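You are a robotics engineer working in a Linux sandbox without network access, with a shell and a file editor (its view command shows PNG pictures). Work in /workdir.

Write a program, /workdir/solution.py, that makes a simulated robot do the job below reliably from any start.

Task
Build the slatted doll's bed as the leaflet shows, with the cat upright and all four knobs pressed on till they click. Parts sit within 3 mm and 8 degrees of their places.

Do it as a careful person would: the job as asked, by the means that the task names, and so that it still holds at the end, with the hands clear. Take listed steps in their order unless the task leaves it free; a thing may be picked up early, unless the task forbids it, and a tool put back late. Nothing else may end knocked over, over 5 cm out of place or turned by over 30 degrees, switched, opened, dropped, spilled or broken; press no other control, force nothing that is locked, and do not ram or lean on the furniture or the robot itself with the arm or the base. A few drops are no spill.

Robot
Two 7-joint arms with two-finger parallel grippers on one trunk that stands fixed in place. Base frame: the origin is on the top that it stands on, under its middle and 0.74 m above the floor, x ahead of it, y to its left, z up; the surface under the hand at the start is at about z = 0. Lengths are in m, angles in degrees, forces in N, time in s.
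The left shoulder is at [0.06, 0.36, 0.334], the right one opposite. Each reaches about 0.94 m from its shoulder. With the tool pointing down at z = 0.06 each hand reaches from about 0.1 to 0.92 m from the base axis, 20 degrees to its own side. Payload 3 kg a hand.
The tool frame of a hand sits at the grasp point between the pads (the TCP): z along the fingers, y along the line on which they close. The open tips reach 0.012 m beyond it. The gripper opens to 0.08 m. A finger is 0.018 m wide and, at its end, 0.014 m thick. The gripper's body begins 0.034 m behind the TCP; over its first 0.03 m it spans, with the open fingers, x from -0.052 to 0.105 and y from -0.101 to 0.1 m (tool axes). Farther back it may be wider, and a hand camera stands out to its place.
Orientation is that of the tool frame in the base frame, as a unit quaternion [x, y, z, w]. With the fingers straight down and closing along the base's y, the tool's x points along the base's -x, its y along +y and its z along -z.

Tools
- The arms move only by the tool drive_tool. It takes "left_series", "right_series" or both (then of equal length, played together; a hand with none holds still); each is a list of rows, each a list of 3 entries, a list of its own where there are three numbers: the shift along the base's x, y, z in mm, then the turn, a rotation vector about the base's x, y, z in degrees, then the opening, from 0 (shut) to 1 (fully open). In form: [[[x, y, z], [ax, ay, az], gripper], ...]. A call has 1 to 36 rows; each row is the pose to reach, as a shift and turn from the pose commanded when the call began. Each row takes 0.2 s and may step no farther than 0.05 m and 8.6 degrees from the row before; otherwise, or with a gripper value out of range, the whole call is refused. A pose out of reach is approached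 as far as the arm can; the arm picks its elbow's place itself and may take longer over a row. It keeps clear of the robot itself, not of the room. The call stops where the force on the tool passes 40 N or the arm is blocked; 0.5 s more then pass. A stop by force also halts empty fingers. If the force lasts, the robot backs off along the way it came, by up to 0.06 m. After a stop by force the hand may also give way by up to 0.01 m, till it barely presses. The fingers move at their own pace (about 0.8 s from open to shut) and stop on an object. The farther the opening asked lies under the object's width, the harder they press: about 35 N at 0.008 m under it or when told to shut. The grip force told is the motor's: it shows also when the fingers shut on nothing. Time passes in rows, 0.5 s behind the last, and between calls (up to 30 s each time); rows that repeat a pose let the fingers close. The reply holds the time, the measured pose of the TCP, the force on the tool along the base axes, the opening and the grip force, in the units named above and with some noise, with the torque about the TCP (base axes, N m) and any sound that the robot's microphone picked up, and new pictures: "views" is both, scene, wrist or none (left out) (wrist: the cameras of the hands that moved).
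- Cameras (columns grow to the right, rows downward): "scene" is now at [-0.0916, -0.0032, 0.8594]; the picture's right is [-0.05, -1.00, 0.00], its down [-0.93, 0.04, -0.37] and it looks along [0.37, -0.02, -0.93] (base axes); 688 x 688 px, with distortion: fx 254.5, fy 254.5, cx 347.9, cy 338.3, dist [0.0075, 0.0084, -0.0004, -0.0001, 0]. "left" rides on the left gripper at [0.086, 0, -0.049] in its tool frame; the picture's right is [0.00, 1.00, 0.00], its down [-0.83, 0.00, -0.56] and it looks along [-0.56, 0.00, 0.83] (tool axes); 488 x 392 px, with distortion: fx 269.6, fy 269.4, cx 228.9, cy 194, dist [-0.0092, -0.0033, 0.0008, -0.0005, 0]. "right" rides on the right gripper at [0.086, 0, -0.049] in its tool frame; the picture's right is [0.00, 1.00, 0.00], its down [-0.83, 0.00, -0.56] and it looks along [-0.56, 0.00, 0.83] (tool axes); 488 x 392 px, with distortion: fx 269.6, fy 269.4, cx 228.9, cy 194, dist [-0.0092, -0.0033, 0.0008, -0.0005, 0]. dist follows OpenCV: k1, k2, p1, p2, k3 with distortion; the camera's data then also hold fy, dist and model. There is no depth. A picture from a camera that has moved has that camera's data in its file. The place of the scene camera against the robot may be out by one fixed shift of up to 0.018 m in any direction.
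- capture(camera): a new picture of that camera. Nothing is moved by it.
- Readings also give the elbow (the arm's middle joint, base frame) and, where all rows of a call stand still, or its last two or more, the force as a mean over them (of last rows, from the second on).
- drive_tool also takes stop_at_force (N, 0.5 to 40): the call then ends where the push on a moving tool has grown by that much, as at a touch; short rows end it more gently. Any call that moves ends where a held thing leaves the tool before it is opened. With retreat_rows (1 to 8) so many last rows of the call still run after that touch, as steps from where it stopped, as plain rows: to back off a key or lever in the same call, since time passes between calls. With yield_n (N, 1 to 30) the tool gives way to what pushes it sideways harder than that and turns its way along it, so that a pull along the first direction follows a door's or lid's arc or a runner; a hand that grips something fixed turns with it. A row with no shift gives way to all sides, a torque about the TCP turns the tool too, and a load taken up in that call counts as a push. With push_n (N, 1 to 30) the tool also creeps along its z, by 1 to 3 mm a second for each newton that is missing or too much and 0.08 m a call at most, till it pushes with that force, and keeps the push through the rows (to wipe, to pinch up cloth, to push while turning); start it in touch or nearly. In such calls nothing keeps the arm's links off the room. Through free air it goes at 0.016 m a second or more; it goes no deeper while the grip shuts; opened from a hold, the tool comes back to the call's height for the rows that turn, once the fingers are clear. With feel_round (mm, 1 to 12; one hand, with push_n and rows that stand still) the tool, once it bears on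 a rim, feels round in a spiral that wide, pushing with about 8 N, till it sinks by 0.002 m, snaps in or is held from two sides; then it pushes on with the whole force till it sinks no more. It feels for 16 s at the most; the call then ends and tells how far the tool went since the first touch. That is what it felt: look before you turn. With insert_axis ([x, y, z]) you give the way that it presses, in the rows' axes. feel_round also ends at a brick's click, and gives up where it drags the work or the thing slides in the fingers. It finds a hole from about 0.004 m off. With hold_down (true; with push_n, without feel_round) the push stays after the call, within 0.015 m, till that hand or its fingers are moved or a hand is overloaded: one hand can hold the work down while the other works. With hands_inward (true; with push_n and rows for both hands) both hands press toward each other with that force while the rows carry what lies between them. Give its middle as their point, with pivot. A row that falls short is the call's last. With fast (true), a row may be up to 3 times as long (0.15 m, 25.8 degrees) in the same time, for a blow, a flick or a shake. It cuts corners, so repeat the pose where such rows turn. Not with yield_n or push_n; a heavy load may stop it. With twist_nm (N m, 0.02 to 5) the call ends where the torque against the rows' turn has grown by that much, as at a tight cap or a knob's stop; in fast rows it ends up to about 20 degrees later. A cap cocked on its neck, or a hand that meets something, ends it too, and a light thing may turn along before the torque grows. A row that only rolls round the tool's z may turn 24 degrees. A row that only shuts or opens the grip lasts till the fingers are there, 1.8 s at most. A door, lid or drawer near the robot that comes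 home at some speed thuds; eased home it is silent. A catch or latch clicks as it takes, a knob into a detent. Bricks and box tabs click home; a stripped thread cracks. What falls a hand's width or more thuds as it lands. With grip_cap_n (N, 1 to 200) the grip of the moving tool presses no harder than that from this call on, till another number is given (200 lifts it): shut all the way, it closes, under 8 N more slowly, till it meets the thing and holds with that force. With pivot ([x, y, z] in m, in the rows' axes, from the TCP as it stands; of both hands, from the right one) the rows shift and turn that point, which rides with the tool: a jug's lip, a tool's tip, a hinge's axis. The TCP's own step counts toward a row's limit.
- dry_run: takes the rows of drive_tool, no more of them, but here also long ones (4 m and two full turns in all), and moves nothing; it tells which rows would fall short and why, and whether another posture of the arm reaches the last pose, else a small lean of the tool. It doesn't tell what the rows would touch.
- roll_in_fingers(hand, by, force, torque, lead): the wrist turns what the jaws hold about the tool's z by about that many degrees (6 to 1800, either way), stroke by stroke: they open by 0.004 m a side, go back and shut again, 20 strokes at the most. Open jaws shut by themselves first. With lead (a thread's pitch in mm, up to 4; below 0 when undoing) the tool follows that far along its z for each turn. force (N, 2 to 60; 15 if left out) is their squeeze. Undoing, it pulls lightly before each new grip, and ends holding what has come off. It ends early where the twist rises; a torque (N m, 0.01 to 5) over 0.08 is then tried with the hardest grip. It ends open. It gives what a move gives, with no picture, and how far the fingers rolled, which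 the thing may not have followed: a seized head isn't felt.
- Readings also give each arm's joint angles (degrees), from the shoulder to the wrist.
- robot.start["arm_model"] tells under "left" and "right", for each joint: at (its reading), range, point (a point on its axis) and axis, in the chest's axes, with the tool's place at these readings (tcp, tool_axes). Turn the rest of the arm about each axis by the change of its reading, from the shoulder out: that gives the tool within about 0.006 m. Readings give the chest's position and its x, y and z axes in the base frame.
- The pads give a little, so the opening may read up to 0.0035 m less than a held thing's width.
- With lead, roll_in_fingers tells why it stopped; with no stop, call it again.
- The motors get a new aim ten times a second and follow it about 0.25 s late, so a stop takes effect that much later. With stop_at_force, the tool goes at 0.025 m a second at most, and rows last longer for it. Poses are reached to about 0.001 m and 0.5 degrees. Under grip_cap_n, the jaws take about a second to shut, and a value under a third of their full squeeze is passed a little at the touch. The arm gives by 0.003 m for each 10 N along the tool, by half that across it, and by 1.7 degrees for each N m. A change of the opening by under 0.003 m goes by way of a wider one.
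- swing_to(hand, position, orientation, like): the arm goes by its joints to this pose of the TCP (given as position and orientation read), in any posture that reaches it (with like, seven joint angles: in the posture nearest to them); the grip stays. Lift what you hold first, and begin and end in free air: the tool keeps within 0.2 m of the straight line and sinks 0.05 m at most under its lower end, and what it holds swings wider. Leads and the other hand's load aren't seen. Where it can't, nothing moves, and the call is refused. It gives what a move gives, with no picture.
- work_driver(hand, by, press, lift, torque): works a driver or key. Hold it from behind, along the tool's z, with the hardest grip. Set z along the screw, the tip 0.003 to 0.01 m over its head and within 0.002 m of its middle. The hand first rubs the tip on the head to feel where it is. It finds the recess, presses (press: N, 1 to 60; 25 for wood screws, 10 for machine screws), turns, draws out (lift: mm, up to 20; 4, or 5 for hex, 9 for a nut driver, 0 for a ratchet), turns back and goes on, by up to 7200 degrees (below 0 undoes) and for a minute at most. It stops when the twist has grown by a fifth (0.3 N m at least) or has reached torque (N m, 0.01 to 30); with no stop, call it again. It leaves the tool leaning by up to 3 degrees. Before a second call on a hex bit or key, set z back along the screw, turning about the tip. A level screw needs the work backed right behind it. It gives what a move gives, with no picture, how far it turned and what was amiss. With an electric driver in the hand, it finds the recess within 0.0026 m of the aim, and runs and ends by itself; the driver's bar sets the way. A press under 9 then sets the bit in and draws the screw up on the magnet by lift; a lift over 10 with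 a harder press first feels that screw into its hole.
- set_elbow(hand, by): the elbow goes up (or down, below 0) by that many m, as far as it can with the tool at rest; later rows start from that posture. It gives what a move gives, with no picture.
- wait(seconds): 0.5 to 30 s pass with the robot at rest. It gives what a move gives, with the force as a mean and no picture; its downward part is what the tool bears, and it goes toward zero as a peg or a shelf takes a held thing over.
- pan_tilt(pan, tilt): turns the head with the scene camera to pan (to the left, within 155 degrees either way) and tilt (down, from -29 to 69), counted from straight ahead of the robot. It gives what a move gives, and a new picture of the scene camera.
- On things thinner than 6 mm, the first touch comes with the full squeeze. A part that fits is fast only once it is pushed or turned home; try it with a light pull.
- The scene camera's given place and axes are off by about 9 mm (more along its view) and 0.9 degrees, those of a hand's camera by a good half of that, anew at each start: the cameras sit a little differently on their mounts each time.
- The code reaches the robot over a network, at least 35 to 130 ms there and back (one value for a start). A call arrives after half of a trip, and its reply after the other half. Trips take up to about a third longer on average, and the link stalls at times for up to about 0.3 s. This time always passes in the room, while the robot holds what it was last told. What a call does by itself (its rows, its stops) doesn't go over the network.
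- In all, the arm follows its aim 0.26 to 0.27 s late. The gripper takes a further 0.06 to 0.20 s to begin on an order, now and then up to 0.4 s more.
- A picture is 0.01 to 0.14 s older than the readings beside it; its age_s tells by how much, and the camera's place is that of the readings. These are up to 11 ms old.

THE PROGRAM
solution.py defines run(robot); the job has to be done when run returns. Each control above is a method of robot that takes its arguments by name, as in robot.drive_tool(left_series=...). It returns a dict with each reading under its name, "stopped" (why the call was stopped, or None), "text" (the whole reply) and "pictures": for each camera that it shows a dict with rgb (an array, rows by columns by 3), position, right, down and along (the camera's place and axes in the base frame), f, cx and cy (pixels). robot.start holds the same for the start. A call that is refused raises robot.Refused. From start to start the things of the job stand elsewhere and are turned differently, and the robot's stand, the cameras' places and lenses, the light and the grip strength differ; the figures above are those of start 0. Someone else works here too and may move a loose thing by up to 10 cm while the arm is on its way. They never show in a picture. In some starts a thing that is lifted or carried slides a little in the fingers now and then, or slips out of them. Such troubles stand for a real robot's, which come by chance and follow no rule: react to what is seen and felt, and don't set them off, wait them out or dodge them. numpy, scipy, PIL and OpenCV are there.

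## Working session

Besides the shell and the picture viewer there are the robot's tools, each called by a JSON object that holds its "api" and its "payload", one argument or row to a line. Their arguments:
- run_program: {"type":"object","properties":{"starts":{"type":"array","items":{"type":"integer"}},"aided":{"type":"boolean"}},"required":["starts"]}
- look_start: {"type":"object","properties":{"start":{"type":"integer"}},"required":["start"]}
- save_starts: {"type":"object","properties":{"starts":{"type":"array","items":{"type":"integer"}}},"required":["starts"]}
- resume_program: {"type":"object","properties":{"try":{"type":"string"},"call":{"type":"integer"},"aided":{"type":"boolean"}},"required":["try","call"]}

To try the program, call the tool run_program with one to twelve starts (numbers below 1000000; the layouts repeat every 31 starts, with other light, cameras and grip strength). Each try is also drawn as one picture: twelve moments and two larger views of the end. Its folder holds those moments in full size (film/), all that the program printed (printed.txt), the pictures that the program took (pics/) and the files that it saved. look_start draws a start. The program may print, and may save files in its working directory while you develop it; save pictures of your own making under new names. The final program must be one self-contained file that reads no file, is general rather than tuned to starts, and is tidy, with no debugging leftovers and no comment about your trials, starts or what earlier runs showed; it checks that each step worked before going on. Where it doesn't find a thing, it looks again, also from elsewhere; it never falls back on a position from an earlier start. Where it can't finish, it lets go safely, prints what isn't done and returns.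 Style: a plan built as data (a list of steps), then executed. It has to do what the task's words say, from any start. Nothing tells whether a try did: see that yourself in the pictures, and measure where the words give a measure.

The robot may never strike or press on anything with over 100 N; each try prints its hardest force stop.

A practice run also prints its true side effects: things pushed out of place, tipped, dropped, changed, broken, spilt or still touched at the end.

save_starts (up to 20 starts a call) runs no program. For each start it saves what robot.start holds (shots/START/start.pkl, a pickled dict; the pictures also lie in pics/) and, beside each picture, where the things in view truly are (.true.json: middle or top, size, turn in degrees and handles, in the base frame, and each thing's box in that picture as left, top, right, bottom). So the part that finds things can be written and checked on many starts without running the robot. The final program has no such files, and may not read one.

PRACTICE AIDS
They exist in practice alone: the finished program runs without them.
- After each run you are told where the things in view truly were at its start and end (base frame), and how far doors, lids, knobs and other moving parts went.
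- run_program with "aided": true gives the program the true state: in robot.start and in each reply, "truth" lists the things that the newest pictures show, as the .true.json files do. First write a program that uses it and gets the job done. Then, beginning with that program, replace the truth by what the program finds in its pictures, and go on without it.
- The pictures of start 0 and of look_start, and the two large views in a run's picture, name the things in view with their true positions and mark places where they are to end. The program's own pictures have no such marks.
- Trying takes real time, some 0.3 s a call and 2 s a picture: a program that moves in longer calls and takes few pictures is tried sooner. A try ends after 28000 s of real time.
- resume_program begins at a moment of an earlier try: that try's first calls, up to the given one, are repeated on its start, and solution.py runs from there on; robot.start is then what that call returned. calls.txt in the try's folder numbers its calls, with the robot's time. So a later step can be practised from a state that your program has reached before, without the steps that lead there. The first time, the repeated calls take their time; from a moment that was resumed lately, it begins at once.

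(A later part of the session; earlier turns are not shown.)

```bash
cd /workdir && ls -la . src tmp | head -120 && cat /tmp/bash_jobs.1000/e469549aa631/rc; cat tmp/g3a.txt tmp/g3b.txt
```

```text
.:
total 152
drwxr-xr-x 11 agent agent  4096 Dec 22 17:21 .
drwxr-xr-x 22 root  root   4096 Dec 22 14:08 ..
drwxr-xr-x  2 agent agent  4096 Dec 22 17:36 __pycache__
-rwxr-xr-x  1 agent agent   321 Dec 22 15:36 build.sh
drwxr-xr-x  2 agent agent  4096 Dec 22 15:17 old
drwxr-xr-x  2 agent agent  4096 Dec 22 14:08 pics
drwxr-xr-x 54 agent agent  4096 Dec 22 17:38 runs
drwxr-xr-x 33 agent agent  4096 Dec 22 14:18 shots
-rw-r--r--  1 agent agent 94500 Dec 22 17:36 solution.py
drwxr-xr-x  2 agent agent  4096 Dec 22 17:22 src
drwxr-xr-x  2 agent agent  4096 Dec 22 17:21 src_ctx3
drwxr-xr-x  3 agent agent  4096 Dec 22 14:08 start0
drwxr-xr-x  3 agent agent  4096 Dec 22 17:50 tmp

src:
total 132
drwxr-xr-x  2 agent agent  4096 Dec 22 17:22 .
drwxr-xr-x 11 agent agent  4096 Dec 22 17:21 ..
-rw-r--r--  1 agent agent  2579 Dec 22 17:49 a_head.py
-rw-r--r--  1 agent agent  3716 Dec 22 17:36 b_kin.py
-rw-r--r--  1 agent agent  6189 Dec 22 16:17 c_boxes.py
-rw-r--r--  1 agent agent  8752 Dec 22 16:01 d_shape.py
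-rw-r--r--  1 agent agent 11731 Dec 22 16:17 e_view.py
-rw-r--r--  1 agent agent  6766 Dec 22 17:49 f_reach.py
-rw-r--r--  1 agent agent  4608 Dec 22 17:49 g_rig.py
-rw-r--r--  1 agent agent  2549 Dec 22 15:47 h_calibrate.py
-rw-r--r--  1 agent agent 10356 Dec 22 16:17 i_find.py
-rw-r--r--  1 agent agent  5626 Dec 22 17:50 j_bench.py
-rw-r--r--  1 agent agent  8512 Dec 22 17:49 k_grasp.py
-rw-r--r--  1 agent agent  5904 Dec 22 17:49 l_eyes.py
-rw-r--r--  1 agent agent  6531 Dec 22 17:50 m_route.py
-rw-r--r--  1 agent agent  9671 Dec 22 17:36 n_build.py
-rw-r--r--  1 agent agent  1183 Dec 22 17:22 z_plan.py

tmp:
total 14320
drwxr-xr-x  3 agent agent    4096 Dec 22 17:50 .
drwxr-xr-x 11 agent agent    4096 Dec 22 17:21 ..
-rw-r--r--  1 agent agent 1873459 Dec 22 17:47 a.png
-rw-r--r--  1 agent agent  981868 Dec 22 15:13 b.png
-rw-r--r--  1 agent agent  422082 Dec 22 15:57 b0.png
-rw-r--r--  1 agent agent  365905 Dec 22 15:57 b8.png
-rw-r--r--  1 agent agent    3070 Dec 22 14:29 ba0.py
-rw-r--r--  1 agent agent    4392 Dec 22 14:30 ba1.py
-rw-r--r--  1 agent agent     803 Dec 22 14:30 ba2.py
-rw-r--r--  1 agent agent     695 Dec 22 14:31 ba3.py
-rw-r--r--  1 agent agent     514 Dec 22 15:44 c1.py
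-rw-r--r--  1 agent agent     659 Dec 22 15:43 c2.py
-rw-r--r--  1 agent agent     585 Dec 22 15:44 c3.py
-rw-r--r--  1 agent agent    2685 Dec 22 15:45 c4.py
-rw-r--r--  1 agent agent     456 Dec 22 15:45 c5.py
-rw-r--r--  1 agent agent   44367 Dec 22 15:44 cal.pkl
-rw-r--r--  1 agent agent 1115022 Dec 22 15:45 col.pkl
-rw-r--r--  1 agent agent     793 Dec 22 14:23 dev_log.py
-rw-r--r--  1 agent agent    4781 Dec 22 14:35 dims.py
-rw-r--r--  1 agent agent    1298 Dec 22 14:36 dims2.py
-rw-r--r--  1 agent agent    1006 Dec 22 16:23 e1.py
-rw-r--r--  1 agent agent    1179 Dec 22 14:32 e2.py
-rw-r--r--  1 agent agent    1502 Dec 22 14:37 e3.py
-rw-r--r--  1 agent agent    1536 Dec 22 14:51 e4.py
-rw-r--r--  1 agent agent    1283 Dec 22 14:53 e5.py
-rw-r--r--  1 agent agent    1143 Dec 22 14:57 e6.py
-rw-r--r--  1 agent agent    1190 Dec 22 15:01 e7.py
-rw-r--r--  1 agent agent     841 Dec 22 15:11 e8.py
-rw-r--r--  1 agent agent     407 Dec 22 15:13 e9.py
-rw-r--r--  1 agent agent    6928 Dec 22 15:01 exp_base.py
-rw-r--r--  1 agent agent     662 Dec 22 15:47 f1.py
-rw-r--r--  1 agent agent     448 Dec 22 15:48 f2.py
-rw-r--r--  1 agent agent     848 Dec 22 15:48 f3.py
-rw-r--r--  1 agent agent    1632 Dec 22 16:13 f4.py
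-rw-r--r--  1 agent agent     634 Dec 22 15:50 f5.py
-rw-r--r--  1 agent agent    1284 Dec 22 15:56 f6.py
-rw-r--r--  1 agent agent     920 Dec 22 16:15 f6a.txt
-rw-r--r--  1 agent agent    1274 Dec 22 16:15 f6b.txt
-rw-r--r--  1 agent agent     647 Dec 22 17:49 g1.py
-rw-r--r--  1 agent agent     386 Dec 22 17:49 g2.py
-rw-r--r--  1 agent agent    1248 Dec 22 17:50 g3.py
-rw-r--r--  1 agent agent    1819 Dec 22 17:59 g3a.txt
-rw-r--r--  1 agent agent    1368 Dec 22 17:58 g3b.txt
-rw-r--r--  1 agent agent    1462 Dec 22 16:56 k1.py
-rw-r--r--  1 agent agent    1065 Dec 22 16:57 k2.py
-rw-r--r--  1 agent agent     597 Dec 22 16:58 k3.py
-rw-r--r--  1 agent agent    1679 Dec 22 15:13 k4.py
-rw-r--r--  1 agent agent    1050 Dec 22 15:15 k5.py
-rw-r--r--  1 agent agent    1211 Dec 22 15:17 k6.py
-rw-r--r--  1 agent agent     902 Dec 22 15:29 k7.py
-rw-r--r--  1 agent agent     897 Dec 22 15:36 k8.py
-rw-r--r--  1 agent agent     539 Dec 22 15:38 lg.py
-rw-r--r--  1 agent agent     576 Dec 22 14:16 ls.py
-rw-r--r--  1 agent agent     467 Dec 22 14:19 ls2.py
-rw-r--r--  1 agent agent     739 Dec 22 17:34 m1.py
-rw-r--r--  1 agent agent    1680 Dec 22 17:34 m2.py
-rw-r--r--  1 agent agent     678 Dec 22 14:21 mont.py
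-rw-r--r--  1 agent agent 3569164 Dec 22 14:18 o0.png
-rw-r--r--  1 agent agent 3585252 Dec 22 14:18 o1.png
-rw-r--r--  1 agent agent 2045579 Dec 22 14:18 o2.png
-rw-r--r--  1 agent agent    1024 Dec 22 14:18 ortho.py
-rw-r--r--  1 agent agent     615 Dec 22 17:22 r1.py
-rw-r--r--  1 agent agent    1820 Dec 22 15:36 s1.py
-rw-r--r--  1 agent agent    1616 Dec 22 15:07 state7.pkl
drwxr-xr-x  2 agent agent    4096 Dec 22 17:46 stock
-rw-r--r--  1 agent agent   31335 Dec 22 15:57 stock0.pkl
-rw-r--r--  1 agent agent   27083 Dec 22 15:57 stock8.pkl
-rw-r--r--  1 agent agent  266526 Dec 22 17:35 swings.pkl
-rw-r--r--  1 agent agent     850 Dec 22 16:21 tl.py
-rw-r--r--  1 agent agent     265 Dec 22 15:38 v1.py
-rw-r--r--  1 agent agent    4032 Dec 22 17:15 vis.py
-rw-r--r--  1 agent agent   41678 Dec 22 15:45 world.pkl
-rw-r--r--  1 agent agent     264 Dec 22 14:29 x0.npy
-rw-r--r--  1 agent agent    3089 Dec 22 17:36 x1.py
0  | S:shorr8/45,45 l9 l0 l1 l10 X([0.3, -0.09] pick0 seat1) | r1 l1 | r0 r0 r0 l4 | r0 | l0 r1 | R:l20/45,45 l0 | r2 | r0 r1 | l0 l0 t 40
1  | l2 r4 r1 X([0.18, -0.03] pick0 seat1) X([0.13, -0.25] pick0 seat1) | r0 r0 | r2 r1 r1 r1 | r19/45,45 | l1 l7/45,45 | r7 | l0 | l0 l1 | l0 r6! t 36
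2  | l4 l6 r6 R:l17 l1 X([0.24, -0.26] pick0 seat1) | r0 r0 | r0 r0 r1 r1 | r1 | r5 X([0.21, 0.33] pick0 seat1) | l10 | r2 | r0 l0 | l1 l2 t 30
3  | l2 r1 l7 r10 X([0.16, 0.12] pick0 seat1) | l1 l7/45,45 | r2 l3 l4 l8 | r1 | l0 l9/45,45 | l11 | l0 | r0 r3 | l0 r3 t 40
4  | S:shorr1 r10 l2 r6 r11 X([0.31, -0.25] pick0 seat1) | r1 r1 | r3 r3 r3 r3 | l0 | l0 l1 | R:l20/60,60 l0 | l1 | r0 l1 | l0 l1 t 40
5  | l6 l2 r6 r3 R:l17 l2 | r0 r1 | r0 r0 r0 r1 | l1 | l0 X([0.24, 0.29] pick1 seat1) | l4 | l4 | l0 r1 | l0 l4 t 35
6  | l10 r6 r8 R:r12 l2 l6 | r0 r0 | r1 r0 r0 r1 | l1 | l0 R:r10 l4 | l2 | r5 | r0 l1 | l1 l4 t 44
7  | l6 l1 l3 r9 R:l15 r6 | l2 r3 | r2 r0 r1 X([0.35, 0.42] pick1 seat0) | r2 | r1 r7/45,45 | r7/45,45 | r0 | l0 r1 | r0 r2 t 51
8  | r1 r8! r8 r7 r8 | l1 r4 | r1 l4 l8 l9 | r1 | r0 X([0.14, 0.48] pick0 seat1) | l14/45,45 | r5 | r0 l7/45,45 | r0 l1 t 33
9  | r13 l1 r1 R:l12 l2 X([0.13, -0.23] pick0 seat1) | r1 l4 | r3 r3 r3 l15! | r0 | r1 l2 | X([0.2, 0.32] pick0 seat1) | l8 | r0 r1 | l0 l1 t 46
10  | l5 l2 l8 r9 R:r19 r2 | l1 r4 | r1 l3 l3 l7 | r1 | l0 l8/45,45 | l14 | l6 | r0 R:l8 r3 | l1 l11/45,45 t 63
11  | l2 l2 l1 r4 X([0.47, -0.03] pick0 seat1) | r4 l4 | r3 r3 l9 l11 | r1 | r1 l1 | X([0.21, 0.35] pick0 seat1) | l0 | r1 l1 | r0 r1 t 30
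12  | l13 l11 l8 R:r17 l5 X([0.39, 0.46] pick0 seat0) | l0 l2 | l0 l1 l1 l5 | l2 | l5 l13/45,45 | l7 | l8 | l0 l1 | l3 X([0.41, 0.66] pick1 seat1) t 33
13  | r6 l5 r5 R:l12 l2 R:l16 l2 | r1 l4 | l1 l1 l2 l4 | r4 | r0 l11/45,45 | r1 | r0 | l0 l3 | r0 r1 t 28
14  | l8 l5 r2 X([0.3, -0.27] pick0 seat1) X([0.33, -0.22] pick0 seat1) | r0 r0 | r0 r1 r1 r1 | r3 | l0 l3 | r8 | r1 | r0 r0 | l0 l1 t 25
16  | S:shorr7 S:footl10 l4 r1 R:r12 r2 R:l15 r5 R:l20 r5 | r3 r4 | r2 r0 R:r10 r4 X([0.32, 0.3] pick1 seat0) | r3 | r0 r4 | r4 | l1 | l0 r2! | l0 l1 t 62
17  | S:shorr8/45,45 l8 r1 l1 l5 r10 | l0 l5 | l2 l3 l3 l3 | r2 | l0 l12/45,45 | l7 | r0 | l0 r1 | l1 r1 t 35
18  | l6 l4 l5 R:l12 l2 R:l15 l2 | r1 r3 | l3 r1 r1 l8 | r0 | l10 X([0.17, 0.48] pick1 seat1) | l12/45,45 | r0 | r0 l1 | l0 l1 t 33
19  | l3 l1 l4 l5 X([0.15, 0.05] pick0 seat1) | r1 r1 | r1 r3 r3 l10 | r0 | l0 l0 | R:l22/60,60 l1 | l0 | r0 r1 | r0 r7 t 42
20  | S:shorl3 l5 r4 l7 R:r13 l2 X([0.25, -0.21] pick0 seat1) | r1 r1 | r0 r1 r3 r9 | l0 | l1 r2 | r5 | r2 | l0 l1 | l2 l2 t 45
22  | S:shorr10/45,45 r8 r1 r7! R:r11! l2 R:r23 l2 | r1 r1 | r3 r1 r3 r4 | l0 | l0 l4 | r8 | l4 | l0 r0 | l1 l4 t 44
23  | r9 r7 r12 R:r27 l2 X([0.31, -0.31] pick0 seat1) | r0 l1 | l0 r0 r0 l1 | r2 | l1 l15! | l3 | r5 | r0 l0 | l0 l4 t 35
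24  | r11! l2 l5 l7 l10 | r0 r0 | r0 r1 r1 r1 | S:panel21/45,45 r0 | l1 l12 | l0 | l0 | r0 l0 | l0 r1 t 37
25  | r10 l1 r5 R:l13 l2 X([0.11, -0.23] pick0 seat1) | r1 r1 | r3 r1 r4 r4 | r0 | l0 r1 | R:r12 r1 | r0 | r0 l0 | l0 l4 t 33
26  | l9 l2 l4 R:l12 l2 R:l21 r6 | r1 r3 | r1 r1 r2 l3 | r0 | r0 l1 | l17/45,45 | r0 | l0 l5 | r0 l13! t 56cat: /tmp/bash_jobs.1000/e469549aa631/rc: No such file or directory
```

```bash
cd /workdir && wc -l src/*
```

```text
   93 src/a_head.py
   73 src/b_kin.py
  133 src/c_boxes.py
  189 src/d_shape.py
  206 src/e_view.py
  127 src/f_reach.py
   99 src/g_rig.py
   52 src/h_calibrate.py
  197 src/i_find.py
  115 src/j_bench.py
  150 src/k_grasp.py
  115 src/l_eyes.py
  117 src/m_route.py
  199 src/n_build.py
   25 src/z_plan.py
 1890 total
```

```bash
cd /workdir && cat src/a_head.py src/b_kin.py src/c_boxes.py src/d_shape.py
```

```text
"""Builds the slatted doll's bed with two arms, guided by the hand cameras and the force readings."""
import copy
import functools
import itertools

import cv2
import numpy as np
from scipy import ndimage
from scipy.optimize import least_squares
from scipy.spatial.transform import Rotation

HANDS = ("left", "right")
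OTHER = {"left": "right", "right": "left"}
MM = 0.001
VERBOSE = 0  #DEV
def note(*words, end="\n"):  #DEV
    with open("log.txt", "a") as f: print(*words, end=end, file=f)  #DEV


class Trouble(Exception):
    """A step did not go as planned."""


# ---------------------------------------------------------------- poses (4 x 4 matrices)

def pose(position=(0, 0, 0), axes=np.eye(3)):
    out = np.eye(4)
    out[:3, :3], out[:3, 3] = axes, position
    return out


def shift(x=0.0, y=0.0, z=0.0):
    return pose((x, y, z))


def axes_about(axis, radians):
    """Rotation matrices about axis 0, 1 or 2, for one angle or an array of them."""
    radians = np.asarray(radians, float)
    i, j = (axis + 1) % 3, (axis + 2) % 3
    out = np.zeros(radians.shape + (3, 3))
    out[..., axis, axis] = 1
    out[..., i, i] = out[..., j, j] = np.cos(radians)
    out[..., j, i] = np.sin(radians)
    out[..., i, j] = -out[..., j, i]
    return out


def turn(axis, degrees):
    return pose(axes=axes_about("xyz".index(axis), np.radians(degrees)))


def twist(values):
    """The pose for a shift (m) and a rotation vector (radians)."""
    return pose(values[:3], cv2.Rodrigues(np.array(values[3:6], float))[0])


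def inverse(a):
    return pose(-a[:3, :3].T @ a[:3, 3], a[:3, :3].T)


def apply(a, points):
    return np.asarray(points, float) @ a[:3, :3].T + a[:3, 3]


def unit(vectors):
    vectors = np.asarray(vectors, float)
    return vectors / np.maximum(np.linalg.norm(vectors, axis=-1, keepdims=True), 1e-12)


def difference(a, b):
    """The shift (m) and the rotation vector (degrees), in base axes, that take pose a to pose b."""
    return b[:3, 3] - a[:3, 3], Rotation.from_matrix(b[:3, :3] @ a[:3, :3].T).as_rotvec(degrees=True)


def apart(a, b):
    """Distance (m) and angle (degrees) between two poses."""
    return tuple(float(np.linalg.norm(v)) for v in difference(a, b))


def between(a, b, share):
    step, spin = difference(a, b)
    return pose(a[:3, 3] + share * step, Rotation.from_rotvec(share * spin, degrees=True).as_matrix() @ a[:3, :3])


def yaw_of(a):
    return float(np.degrees(np.arctan2(a[1, 0], a[0, 0])))


def wrap(degrees, period=360.0):
    return (degrees + period / 2) % period - period / 2


DOWN = turn("y", 180)


# ---------------------------------------------------------------- the arms' geometry

SIDE = {"left": -1.0, "right": 1.0}
SHOULDER = {"left": np.array([0.06, 0.36, 0.334]), "right": np.array([0.06, -0.36, 0.334])}
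UPPER_ARM = np.array([0.0825, 0, 0.316])
FOREARM = np.array([-0.0825, 0, 0.384])
WRIST_TO_TOOL = np.array([-0.088, 0, 0.207])
JOINT_LOW = np.array([-164.0, -99, -164, 6, -164, -33, -209])
JOINT_HIGH = np.array([164.0, 99, 164, 170, 164, 160, 119])
JOINT_COMFORT = np.array([20.0, 20, 20, 10, 20, 15, 20])


def link_poses(hand, joints):
    """For rows of joint angles in degrees, the pose of the link after each joint; the last is the tool's."""
    q = np.radians(np.atleast_2d(joints))
    links, axes, point = np.tile(np.eye(4), (len(q), 7, 1, 1)), np.eye(3), SHOULDER[hand]
    for k, offset in enumerate((None, None, None, UPPER_ARM, FOREARM, None, WRIST_TO_TOOL)):
        point = point if offset is None else point + axes @ offset
        axes = axes @ (axes_about(1, q[:, k]) if k % 2 else axes_about(2, SIDE[hand] * q[:, k]))
        links[:, k, :3, :3], links[:, k, :3, 3] = axes, point
    return links


def tool_pose(hand, joints):
    return link_poses(hand, joints)[0, 6]


def postures(hand, tool, step=4.0):
    """Rows of joint angles, within the joints' ranges, that put the tool at this pose."""
    side = SIDE[hand]
    q7 = np.radians(np.arange(JOINT_LOW[6] + 1, JOINT_HIGH[6], step))
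    hand_axes = tool[:3, :3] @ axes_about(2, -side * q7)
    reach = tool[:3, 3] - hand_axes @ WRIST_TO_TOOL - SHOULDER[hand]
    upper, fore = np.linalg.norm(UPPER_ARM), np.linalg.norm(FOREARM)
    cosine = ((reach ** 2).sum(1) - upper ** 2 - fore ** 2) / (2 * upper * fore)
    q4 = np.arctan2(*UPPER_ARM[::2]) - np.arctan2(*FOREARM[::2]) + np.arccos(np.clip(cosine, -1, 1))
    in_forearm = axes_about(1, -q4) @ UPPER_ARM + FOREARM
    in_hand = np.einsum("nji,nj->ni", hand_axes, reach)
    sine = -in_hand[:, 1] / np.where(np.abs(in_forearm[:, 0]) < 1e-9, 1e-9, in_forearm[:, 0])
    keep = (np.abs(cosine) < 1) & (np.abs(sine) <= 1)
    q7, q4, hand_axes, in_forearm, in_hand, sine = (
        np.concatenate([v[keep]] * 2) for v in (q7, q4, hand_axes, in_forearm, in_hand, sine))
    q5 = np.arcsin(sine)
    q5[len(q5) // 2:] = np.pi - q5[len(q5) // 2:]
    q6 = np.arctan2(in_forearm[:, 0] * np.cos(q5), in_forearm[:, 2]) - np.arctan2(in_hand[:, 0], in_hand[:, 2])
    arm = hand_axes @ axes_about(1, -q6) @ axes_about(2, -q5) @ axes_about(1, -q4)
    rows = []
    for lean in (1, -1):
        q1 = np.arctan2(lean * arm[:, 1, 2], lean * arm[:, 0, 2])
        q2 = lean * np.arccos(np.clip(arm[:, 2, 2], -1, 1))
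        q3 = np.arctan2(lean * arm[:, 2, 1], -lean * arm[:, 2, 0])
        rows.append(np.degrees(np.stack([side * q1, q2, side * q3, q4, side * q5, q6, q7], 1)))
    rows = np.concatenate(rows)
    middle = (JOINT_LOW + JOINT_HIGH) / 2
    rows = wrap(rows - middle) + middle
    return rows[((rows > JOINT_LOW) & (rows < JOINT_HIGH)).all(1)]


def strain(joints):
    """How awkward postures are: near the joints' ends, twisted, or with the wrist nearly straight."""
    room = np.minimum(joints - JOINT_LOW, JOINT_HIGH - joints)
    return ((np.maximum(0, 1 - room / JOINT_COMFORT) ** 2).sum(-1) * 8 + (joints[..., 2] / 45) ** 2
            + (joints[..., 4] / 110) ** 2 + np.maximum(0, np.abs(joints[..., 4]) - 95) / 3 + np.maximum(0, 1 - joints[..., 3] / 50) * 4)


def nearest_posture(hand, tool, joints):
    """The posture for this pose that the arm would come to from these joint angles, or None."""
    rows = postures(hand, tool, 2.0)
    if not len(rows):
        return None
    return rows[((((rows - joints) / 25) ** 2).sum(1) + strain(rows)).argmin()]


# ---------------------------------------------------------------- boxes: what takes up room and hides things

class Boxes:
    """Boxes by pose and half size, each with a rounded skin of its own thickness."""

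    def __init__(self, where=(), half=(), skin=0.0):
        self.where = np.reshape(np.asarray(where, float), (-1, 4, 4))
        self.half = np.reshape(np.asarray(half, float), (-1, 3))
        self.skin = np.zeros(len(self.half)) + skin

    def __len__(self):
        return len(self.half)

    def __getitem__(self, index):
        return Boxes(self.where[index], self.half[index], self.skin[index])

    def __add__(self, other):
        return Boxes(np.concatenate([self.where, other.where]), np.concatenate([self.half, other.half]),
                     np.concatenate([self.skin, other.skin]))

    def grown(self, by):
        return Boxes(self.where, self.half, self.skin + by)

    def moved(self, poses):
        """The boxes at one pose, or at each of several in turn."""
        poses = np.reshape(poses, (-1, 1, 4, 4))
        return Boxes(poses @ self.where, np.tile(self.half, (len(poses), 1)), np.tile(self.skin, len(poses)))


def joined(boxes):
    return sum(boxes, Boxes())


def box(low, high, skin=0.0):
    """A box between two corners, in mm."""
    corners = np.array([low, high]) * MM
    return Boxes(shift(*corners.mean(0)), np.abs(corners[1] - corners[0]) / 2, skin * MM)


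def rod(start, end, radius):
    """A rod with round ends between two points, in mm."""
    start, end = np.array(start) * MM, np.array(end) * MM
    axes = Rotation.align_vectors([end - start], [(0, 0, 1)])[0].as_matrix()
    return Boxes(pose((start + end) / 2, axes), (0, 0, np.linalg.norm(end - start) / 2), radius * MM)


def nearest_within(where, half, points):
    own = np.einsum("...ji,...j->...i", where[..., :3, :3], points - where[..., :3, 3])
    return where[..., :3, 3] + np.einsum("...ij,...j->...i", where[..., :3, :3], np.clip(own, -half, half))


def gaps(one, two, far=0.03):
    """For each of the first boxes, the room between it and the second ones: below 0 where they meet."""
    out = np.full(len(one), far)
    if not len(one) or not len(two):
        return out
    middles = one.where[:, :3, 3]
    own = (middles - two.where[:, None, :3, 3]) @ two.where[:, :3, :3]
    rough = np.linalg.norm(np.maximum(np.abs(own) - two.half[:, None], 0), axis=2) - two.skin[:, None]
    j, i = np.nonzero(rough - np.linalg.norm(one.half, axis=1) - one.skin < far)
    a, b = one[i], two[j]
    on_b = b.where[:, :3, 3]
    for _ in range(3):
        on_a = nearest_within(a.where, a.half, on_b)
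        on_b = nearest_within(b.where, b.half, on_a)
    axes_a, axes_b = a.where[:, :3, :3].transpose(0, 2, 1), b.where[:, :3, :3].transpose(0, 2, 1)
    crossed = np.cross(axes_a[:, :, None], axes_b[:, None]).reshape(-1, 9, 3)
    ways = np.concatenate([axes_a, axes_b, crossed, (on_b - on_a)[:, None]], 1)
    lengths = np.linalg.norm(ways, axis=2)
    room = (np.abs(ways @ (b.where[:, :3, 3:] - a.where[:, :3, 3:]))
            - np.abs(ways @ a.where[:, :3, :3]) @ a.half[:, :, None]
            - np.abs(ways @ b.where[:, :3, :3]) @ b.half[:, :, None])[..., 0]
    room = np.where(lengths > 1e-6, room / np.maximum(lengths, 1e-6), -1).max(1)
    np.minimum.at(out, i, room - a.skin - b.skin)
    return out


def hidden(points, eye, boxes, slack=0.0):
    """Which of the points lie behind one of the boxes, seen from the eye."""
    out = np.zeros(len(points), bool)
    rays = points - eye
    lengths = np.linalg.norm(rays, axis=1)
    short = 1 - (max(slack, 0) * 2 + 0.5 * MM) / lengths
    half = boxes.half + boxes.skin[:, None] + slack
    towards, sizes = boxes.where[:, :3, 3] - eye, np.linalg.norm(half, axis=1)
    along = towards @ (rays / lengths[:, None]).T
    aside = (towards ** 2).sum(1)[:, None] - along ** 2
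    j, i = np.nonzero((aside < sizes[:, None] ** 2) & (along > -sizes[:, None]) & (along < lengths + sizes[:, None]))
    axes = boxes.where[:, :3, :3]
    start, way = -np.einsum("bji,bj->bi", axes, towards)[j], np.einsum("bji,bj->bi", axes[j], rays[i])
    way[np.abs(way) < 1e-9] = 1e-9
    one, two = (-half[j] - start) / way, (half[j] - start) / way
    enter, leave = np.minimum(one, two).max(1), np.maximum(one, two).min(1)
    out[i[(enter < leave) & (enter > 0) & (enter < short[i])]] = True
    return out


# ---------------------------------------------------------------- the robot's body

MOUNT = shift(0.086, 0, -0.049) @ turn("y", -34.2) @ turn("z", 90)
TABLE = box((-400, -2000, -300), (1200, 2000, 0))
MAST = box((-70, -25, 70), (70, 25, 106), 2) + rod((0, 0, 0), (0, 0, 35), 46) + rod((0, 0, 100), (-160, 0, 850), 17)
PEDESTAL = (box((-154, -85, 0), (25, 85, 12), 10) + box((-110, -25, 0), (10, 25, 25), 60)
            + rod((0, 0, 0), (0, 0, 270), 64))
PEDESTALS = joined(PEDESTAL.moved(shift(*SHOULDER[hand][:2])) for hand in HANDS)
LINKS = {0: rod((0, -70, 0), (0, 70, 0), 62),
         2: rod((0, 0, 0), (0, 0, 220), 62) + rod((0, 0, 220), (82, 0, 316), 62),
         3: rod((0, -55, 0), (0, 55, 0), 58) + rod((0, 0, 0), (-82, 0, 100), 62),
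         4: (rod((0, 0, -280), (0, 0, -220), 60) + rod((0, 50, -200), (0, 85, -30), 42)
             + rod((0, 0, 0), (0, 80, 0), 52)),
         5: rod((0, 0, 0), (-88, 0, 0), 48)}
WRIST = rod((0, 0, -130), (0, 0, -255), 47)
PALM = (box((-18, -97, -145), (18, 97, -38), 4) + box((-52, -18, -82), (-20, 18, -42))
        + box((-14, -14, -27), (14, 14, 1)).moved(MOUNT) + rod((25, 0, -92), (85, 0, -72), 7))
FINGER = (box((-9, 0, -5.5), (9, 14.5, 12)) + box((-10.5, 13, -34), (10.5, 26.5, -22))
          + box((-10, -10, -36), (10, 0, -2)).moved(shift(0, 0.0145, 0.012) @ turn("x", 19.4)))
PAD = np.array([(x, 0, z) for x in np.arange(-8.5, 9) for z in np.arange(-4.5, 12)]) * MM
PAD_MIDDLE = PAD.mean(0)


def finger_boxes(opening):
    return FINGER.moved([shift(y=opening / 2), turn("z", 180) @ shift(y=opening / 2)])


def hand_boxes(opening):
    return finger_boxes(opening) + PALM + WRIST.grown(0.004)


def arm_boxes(hand, joints, links=tuple(LINKS)):
    poses = link_poses(hand, joints)
    return joined(LINKS[k].moved(poses[:, k]) for k in links)


# ---------------------------------------------------------------- shapes (given in mm, kept in m)

CORNERS = np.array(list(itertools.product((-1.0, 1.0), repeat=3)))
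STAR = unit(np.concatenate([CORNERS, np.eye(3), -np.eye(3)]))


class Shape:
    """Convex pieces that give outlines, lines that show on faces, and boxes that take up room."""

    def __init__(self):
        self.hulls, self.lines, self.boxes, self.cores = [], [], Boxes(), Boxes()

    def corners(self):
        return np.concatenate([apply(at, CORNERS * half) for at, half in zip(self.boxes.where, self.boxes.half)])

    def middle(self):
        return (self.corners.min(0) + self.corners.max(0)) / 2

    def radius(self):
        return float(np.linalg.norm(self.corners - self.middle, axis=1).max())

    def room(self, low, high):
        self.boxes, self.cores = self.boxes + box(low, high), self.cores + box(low, high)
        return self

    def block(self, low, high, bevel=0.0):
        self.room(low, high)
        middle, half = self.boxes.where[-1, :3, 3], self.boxes.half[-1]
        inner = half - bevel * MM
        fan = unit([d for d in itertools.product((0, 1), repeat=3) if any(d)]) * bevel * MM
        self.hulls.append(middle + (CORNERS[:, None] * (inner + fan)).reshape(-1, 3))
        for k, s, t in itertools.product(range(3), (-1, 1), (-1, 1)):
            along, first, second = np.roll(np.eye(3), -k, 0) * [[1], [s], [t]]
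            centre = middle + (first + second) * (inner + 0.707 * bevel * MM)
            self.lines.append((centre - along * inner, centre + along * inner, first, second))
        return self

    def lathe(self, profile):
        """A convex solid about z, given as (radius, height) pairs."""
        radius, height = np.array(profile, float).T
        widest = radius.max()
        self.room((-widest, -widest, height.min()), (widest, widest, height.max()))
        self.cores.half[-1] *= 0.65
        self.hulls.append(np.concatenate([circle(0, 0, z, r) for r, z in profile]) * MM)
        return self

    def line(self, points, face, closed=False):
        points = np.array(points, float) * MM
        for a, b in zip(points, np.roll(points, -1, 0) if closed else points[1:]):
            self.lines.append((a, b, np.array(face, float), np.array(face, float)))
        return self

    def edges(self, eye, focal, spacing=3.0):
        """Points and directions along the edges that show from this eye, some pixels apart."""
        starts, ends = [np.zeros((0, 3))], [np.zeros((0, 3))]
        if self.lines:
            a, b, first, second = (np.array(v) for v in zip(*self.lines))
            to_eye = unit(eye - (a + b) / 2)
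            shows = np.minimum((to_eye * first).sum(1), (to_eye * second).sum(1)) > 0.12
            starts.append(a[shows])
            ends.append(b[shows])
        for hull in self.hulls:
            ahead = unit(hull.mean(0) - eye)
            across = unit(np.cross(ahead, np.eye(3)[np.abs(ahead).argmin()]))
            seen = (hull - eye) @ np.array([across, np.cross(ahead, across), ahead]).T
            flat = seen[:, :2] / np.maximum(seen[:, 2:], 0.005) * 1000
            order = cv2.convexHull(flat.astype(np.float32), returnPoints=False)[:, 0]
            starts.append(hull[order])
            ends.append(hull[np.roll(order, -1)])
        a, b = np.concatenate(starts), np.concatenate(ends)
        pixels = focal * np.linalg.norm(unit(b - eye) - unit(a - eye), axis=1)
        total = np.concatenate([[0], np.cumsum(pixels)])
        marks = np.arange(spacing / 2, total[-1], spacing)
        index = np.searchsorted(total, marks) - 1
        share = (marks - total[index]) / pixels[index]
        return a[index] + share[:, None] * (b - a)[index], unit(b - a)[index]


def circle(x, y, z, radius, count=24):
    angles = np.linspace(0, 2 * np.pi, count, endpoint=False)
    return np.stack([x + radius * np.cos(angles), y + radius * np.sin(angles), np.full(count, float(z))], 1)


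def rectangle(x, y, z, half_x, half_y):
    return [(x + a * half_x, y + b * half_y, z) for a, b in ((-1, -1), (1, -1), (1, 1), (-1, 1))]


UP, UNDER = (0, 0, 1), (0, 0, -1)
FRAME_TOP = 50.0
POST_X, POST_Y = 117.0, 72.0
LATH_XS = (-80.0, -40.0, 0.0, 40.0, 80.0)
SLAT_YS = (-40.5, -13.5, 13.5, 40.5)


def frame_shape():
    """The bed frame on the table: x runs from the head to the foot."""
    shape, z = Shape(), FRAME_TOP
    for s, t in itertools.product((-1, 1), repeat=2):
        x, y = s * POST_X, t * POST_Y
        shape.room((x - 13, y - 13, 0), (x + 13, y + 13, z)).line(rectangle(x, y, z, 6.5, 6.5), UP, True)
        shape.line([(x + 13 * s, y - 13 * t, z), (x + 13 * s, y + 13 * t, z), (x - 13 * s, y + 13 * t, z)], UP)
    for s in (-1, 1):
        shape.room((-104, s * POST_Y - 10, 24), (104, s * POST_Y + 10, z))
        shape.room((s * POST_X - 10, -59, 24), (s * POST_X + 10, 59, z))
        shape.line([(-104, s * 82, z), (104, s * 82, z)], UP)
        for x in (107, 127):
            shape.line([(s * x, -59, z), (s * x, 59, z)], UP)
        shape.line([(x + dx, s * y, z) for x in LATH_XS
                    for dx, y in ((-10.5, 62), (-10.5, 74), (10.5, 74), (10.5, 62))], UP)
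    for y in SLAT_YS:
        shape.line(rectangle(-POST_X, y, z, 4.5, 10.5), UP, True)
    return shape.line(rectangle(POST_X, 0, z, 3.5, 52.5), UP, True)


def bar_shape(thick, long, high, bevel=1.0):
    return Shape().block((-thick / 2, -long / 2, 0), (thick / 2, long / 2, high), bevel)


def post_shape(shoulder):
    shape = Shape().block((-6, -6, 0), (6, 6, 16), 0.6).block((-11, -11, 15), (11, 11, shoulder), 1.0)
    return shape.lathe([(4, shoulder - 1), (4, shoulder + 23.6), (2.6, shoulder + 25.6)])


def rail_shape(groove):
    shape = bar_shape(26.3, 176, 16.2, 1.2).line(rectangle(0, 0, 0, groove / 2, 54), UNDER, True)
    for y in (-POST_Y, POST_Y):
        shape.line(circle(0, y, 16.2, 4.7), UP, True).line(circle(0, y, 0, 4.7), UNDER, True)
    return shape


def ball_shape():
    angles = np.radians(np.linspace(-45, 89, 10))
    shape = Shape().lathe([(9.5, 0), (9.5, 12)]).lathe(list(zip(13 * np.cos(angles), 21 + 13 * np.sin(angles))))
    return shape.line(circle(0, 0, 0, 4.3), UNDER, True)


def cap_shape():
    return Shape().lathe([(12, 0), (12, 14.2), (7.7, 18.3)]).line(circle(0, 0, 0, 4.3), UNDER, True)


def holder_shape():
    shape = Shape().block((-104, -85.6, 0), (97, 85.6, 18), 1.5)
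    for x in (26, 78):
        shape.line(rectangle(x, 62, 18, 7, 7), UP, True)
    return shape


def leaflet_shape():
    """A sheet that leans back, away from the robot, over its foot."""
    shape, sheet = Shape(), shift(x=-0.0965) @ turn("y", 27)
    lines = [[(0, -210, 301), (0, -210, 4), (0, 210, 4), (0, 210, 301)]]
    for points in lines + [[(0, -202, z), (0, 202, z)] for z in (101, 189)]:
        shape.line(apply(sheet, np.array(points) * MM) / MM, -sheet[:3, 0])
    shape.boxes = box((0, -210, 0), (60, 210, 301)).moved(sheet) + box((-20, -210, 0), (97, 210, 150))
    return shape


class Kind:
    """A kind of thing: its shape and paint, in how many ways it is alike when turned about its z, and the
    tilts about its y and x in which it can rest on a level."""

    def __init__(self, name, shape, paint, alike=1, tilts=((0, 0),)):
        self.name, self.shape, self.paint, self.alike = name, shape, paint, alike
        points = np.concatenate(shape.hulls or [shape.corners])
        rests = [turn("y", about_y) @ turn("x", about_x) for about_y, about_x in tilts]
        self.rests = [shift(z=-apply(rest, points)[:, 2].min()) @ rest for rest in rests]


ROUND = 24
FRAME = Kind("frame", frame_shape(), "orange")
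HOLDER = Kind("holder", holder_shape(), "brown")
LEAFLET = Kind("leaflet", leaflet_shape(), None)
LATH = Kind("lath", bar_shape(20, 147, 12), "pale", 2, ((0, 0), (90, 0)))
SLAT = Kind("slat", bar_shape(8, 20, 108), "orange", 2, ((0, 0), (90, 0), (0, 90)))
PANEL = Kind("panel", bar_shape(6, 104, 68), "purple", 2, ((0, 0), (90, 0)))
TALL_POST = Kind("tall post", post_shape(100), "orange", 4, ((0, 0), (90, 0)))
SHORT_POST = Kind("short post", post_shape(60), "orange", 4, ((0, 0), (90, 0)))
HEAD_RAIL = Kind("head rail", rail_shape(10), "orange", 2, ((0, 0), (90, 0), (180, 0)))
FOOT_RAIL = Kind("foot rail", rail_shape(8), "white", 2, ((0, 0), (90, 0), (180, 0)))
BALL = Kind("ball knob", ball_shape(), "white", ROUND, ((0, 0), (80.4, 0)))
CAP = Kind("flat knob", cap_shape(), "pink", ROUND, ((0, 0), (90, 0), (180, 0)))
SOCKETS = {TALL_POST: [shift(x * MM, 0.062, 0.006) for x in (-78, -26)],
           SLAT: [shift(x * MM, 0, 0.006) for x in (-78, -26, 26, 78)],
           PANEL: [shift(0, -0.063, 0.006) @ turn("z", 90)]}
```

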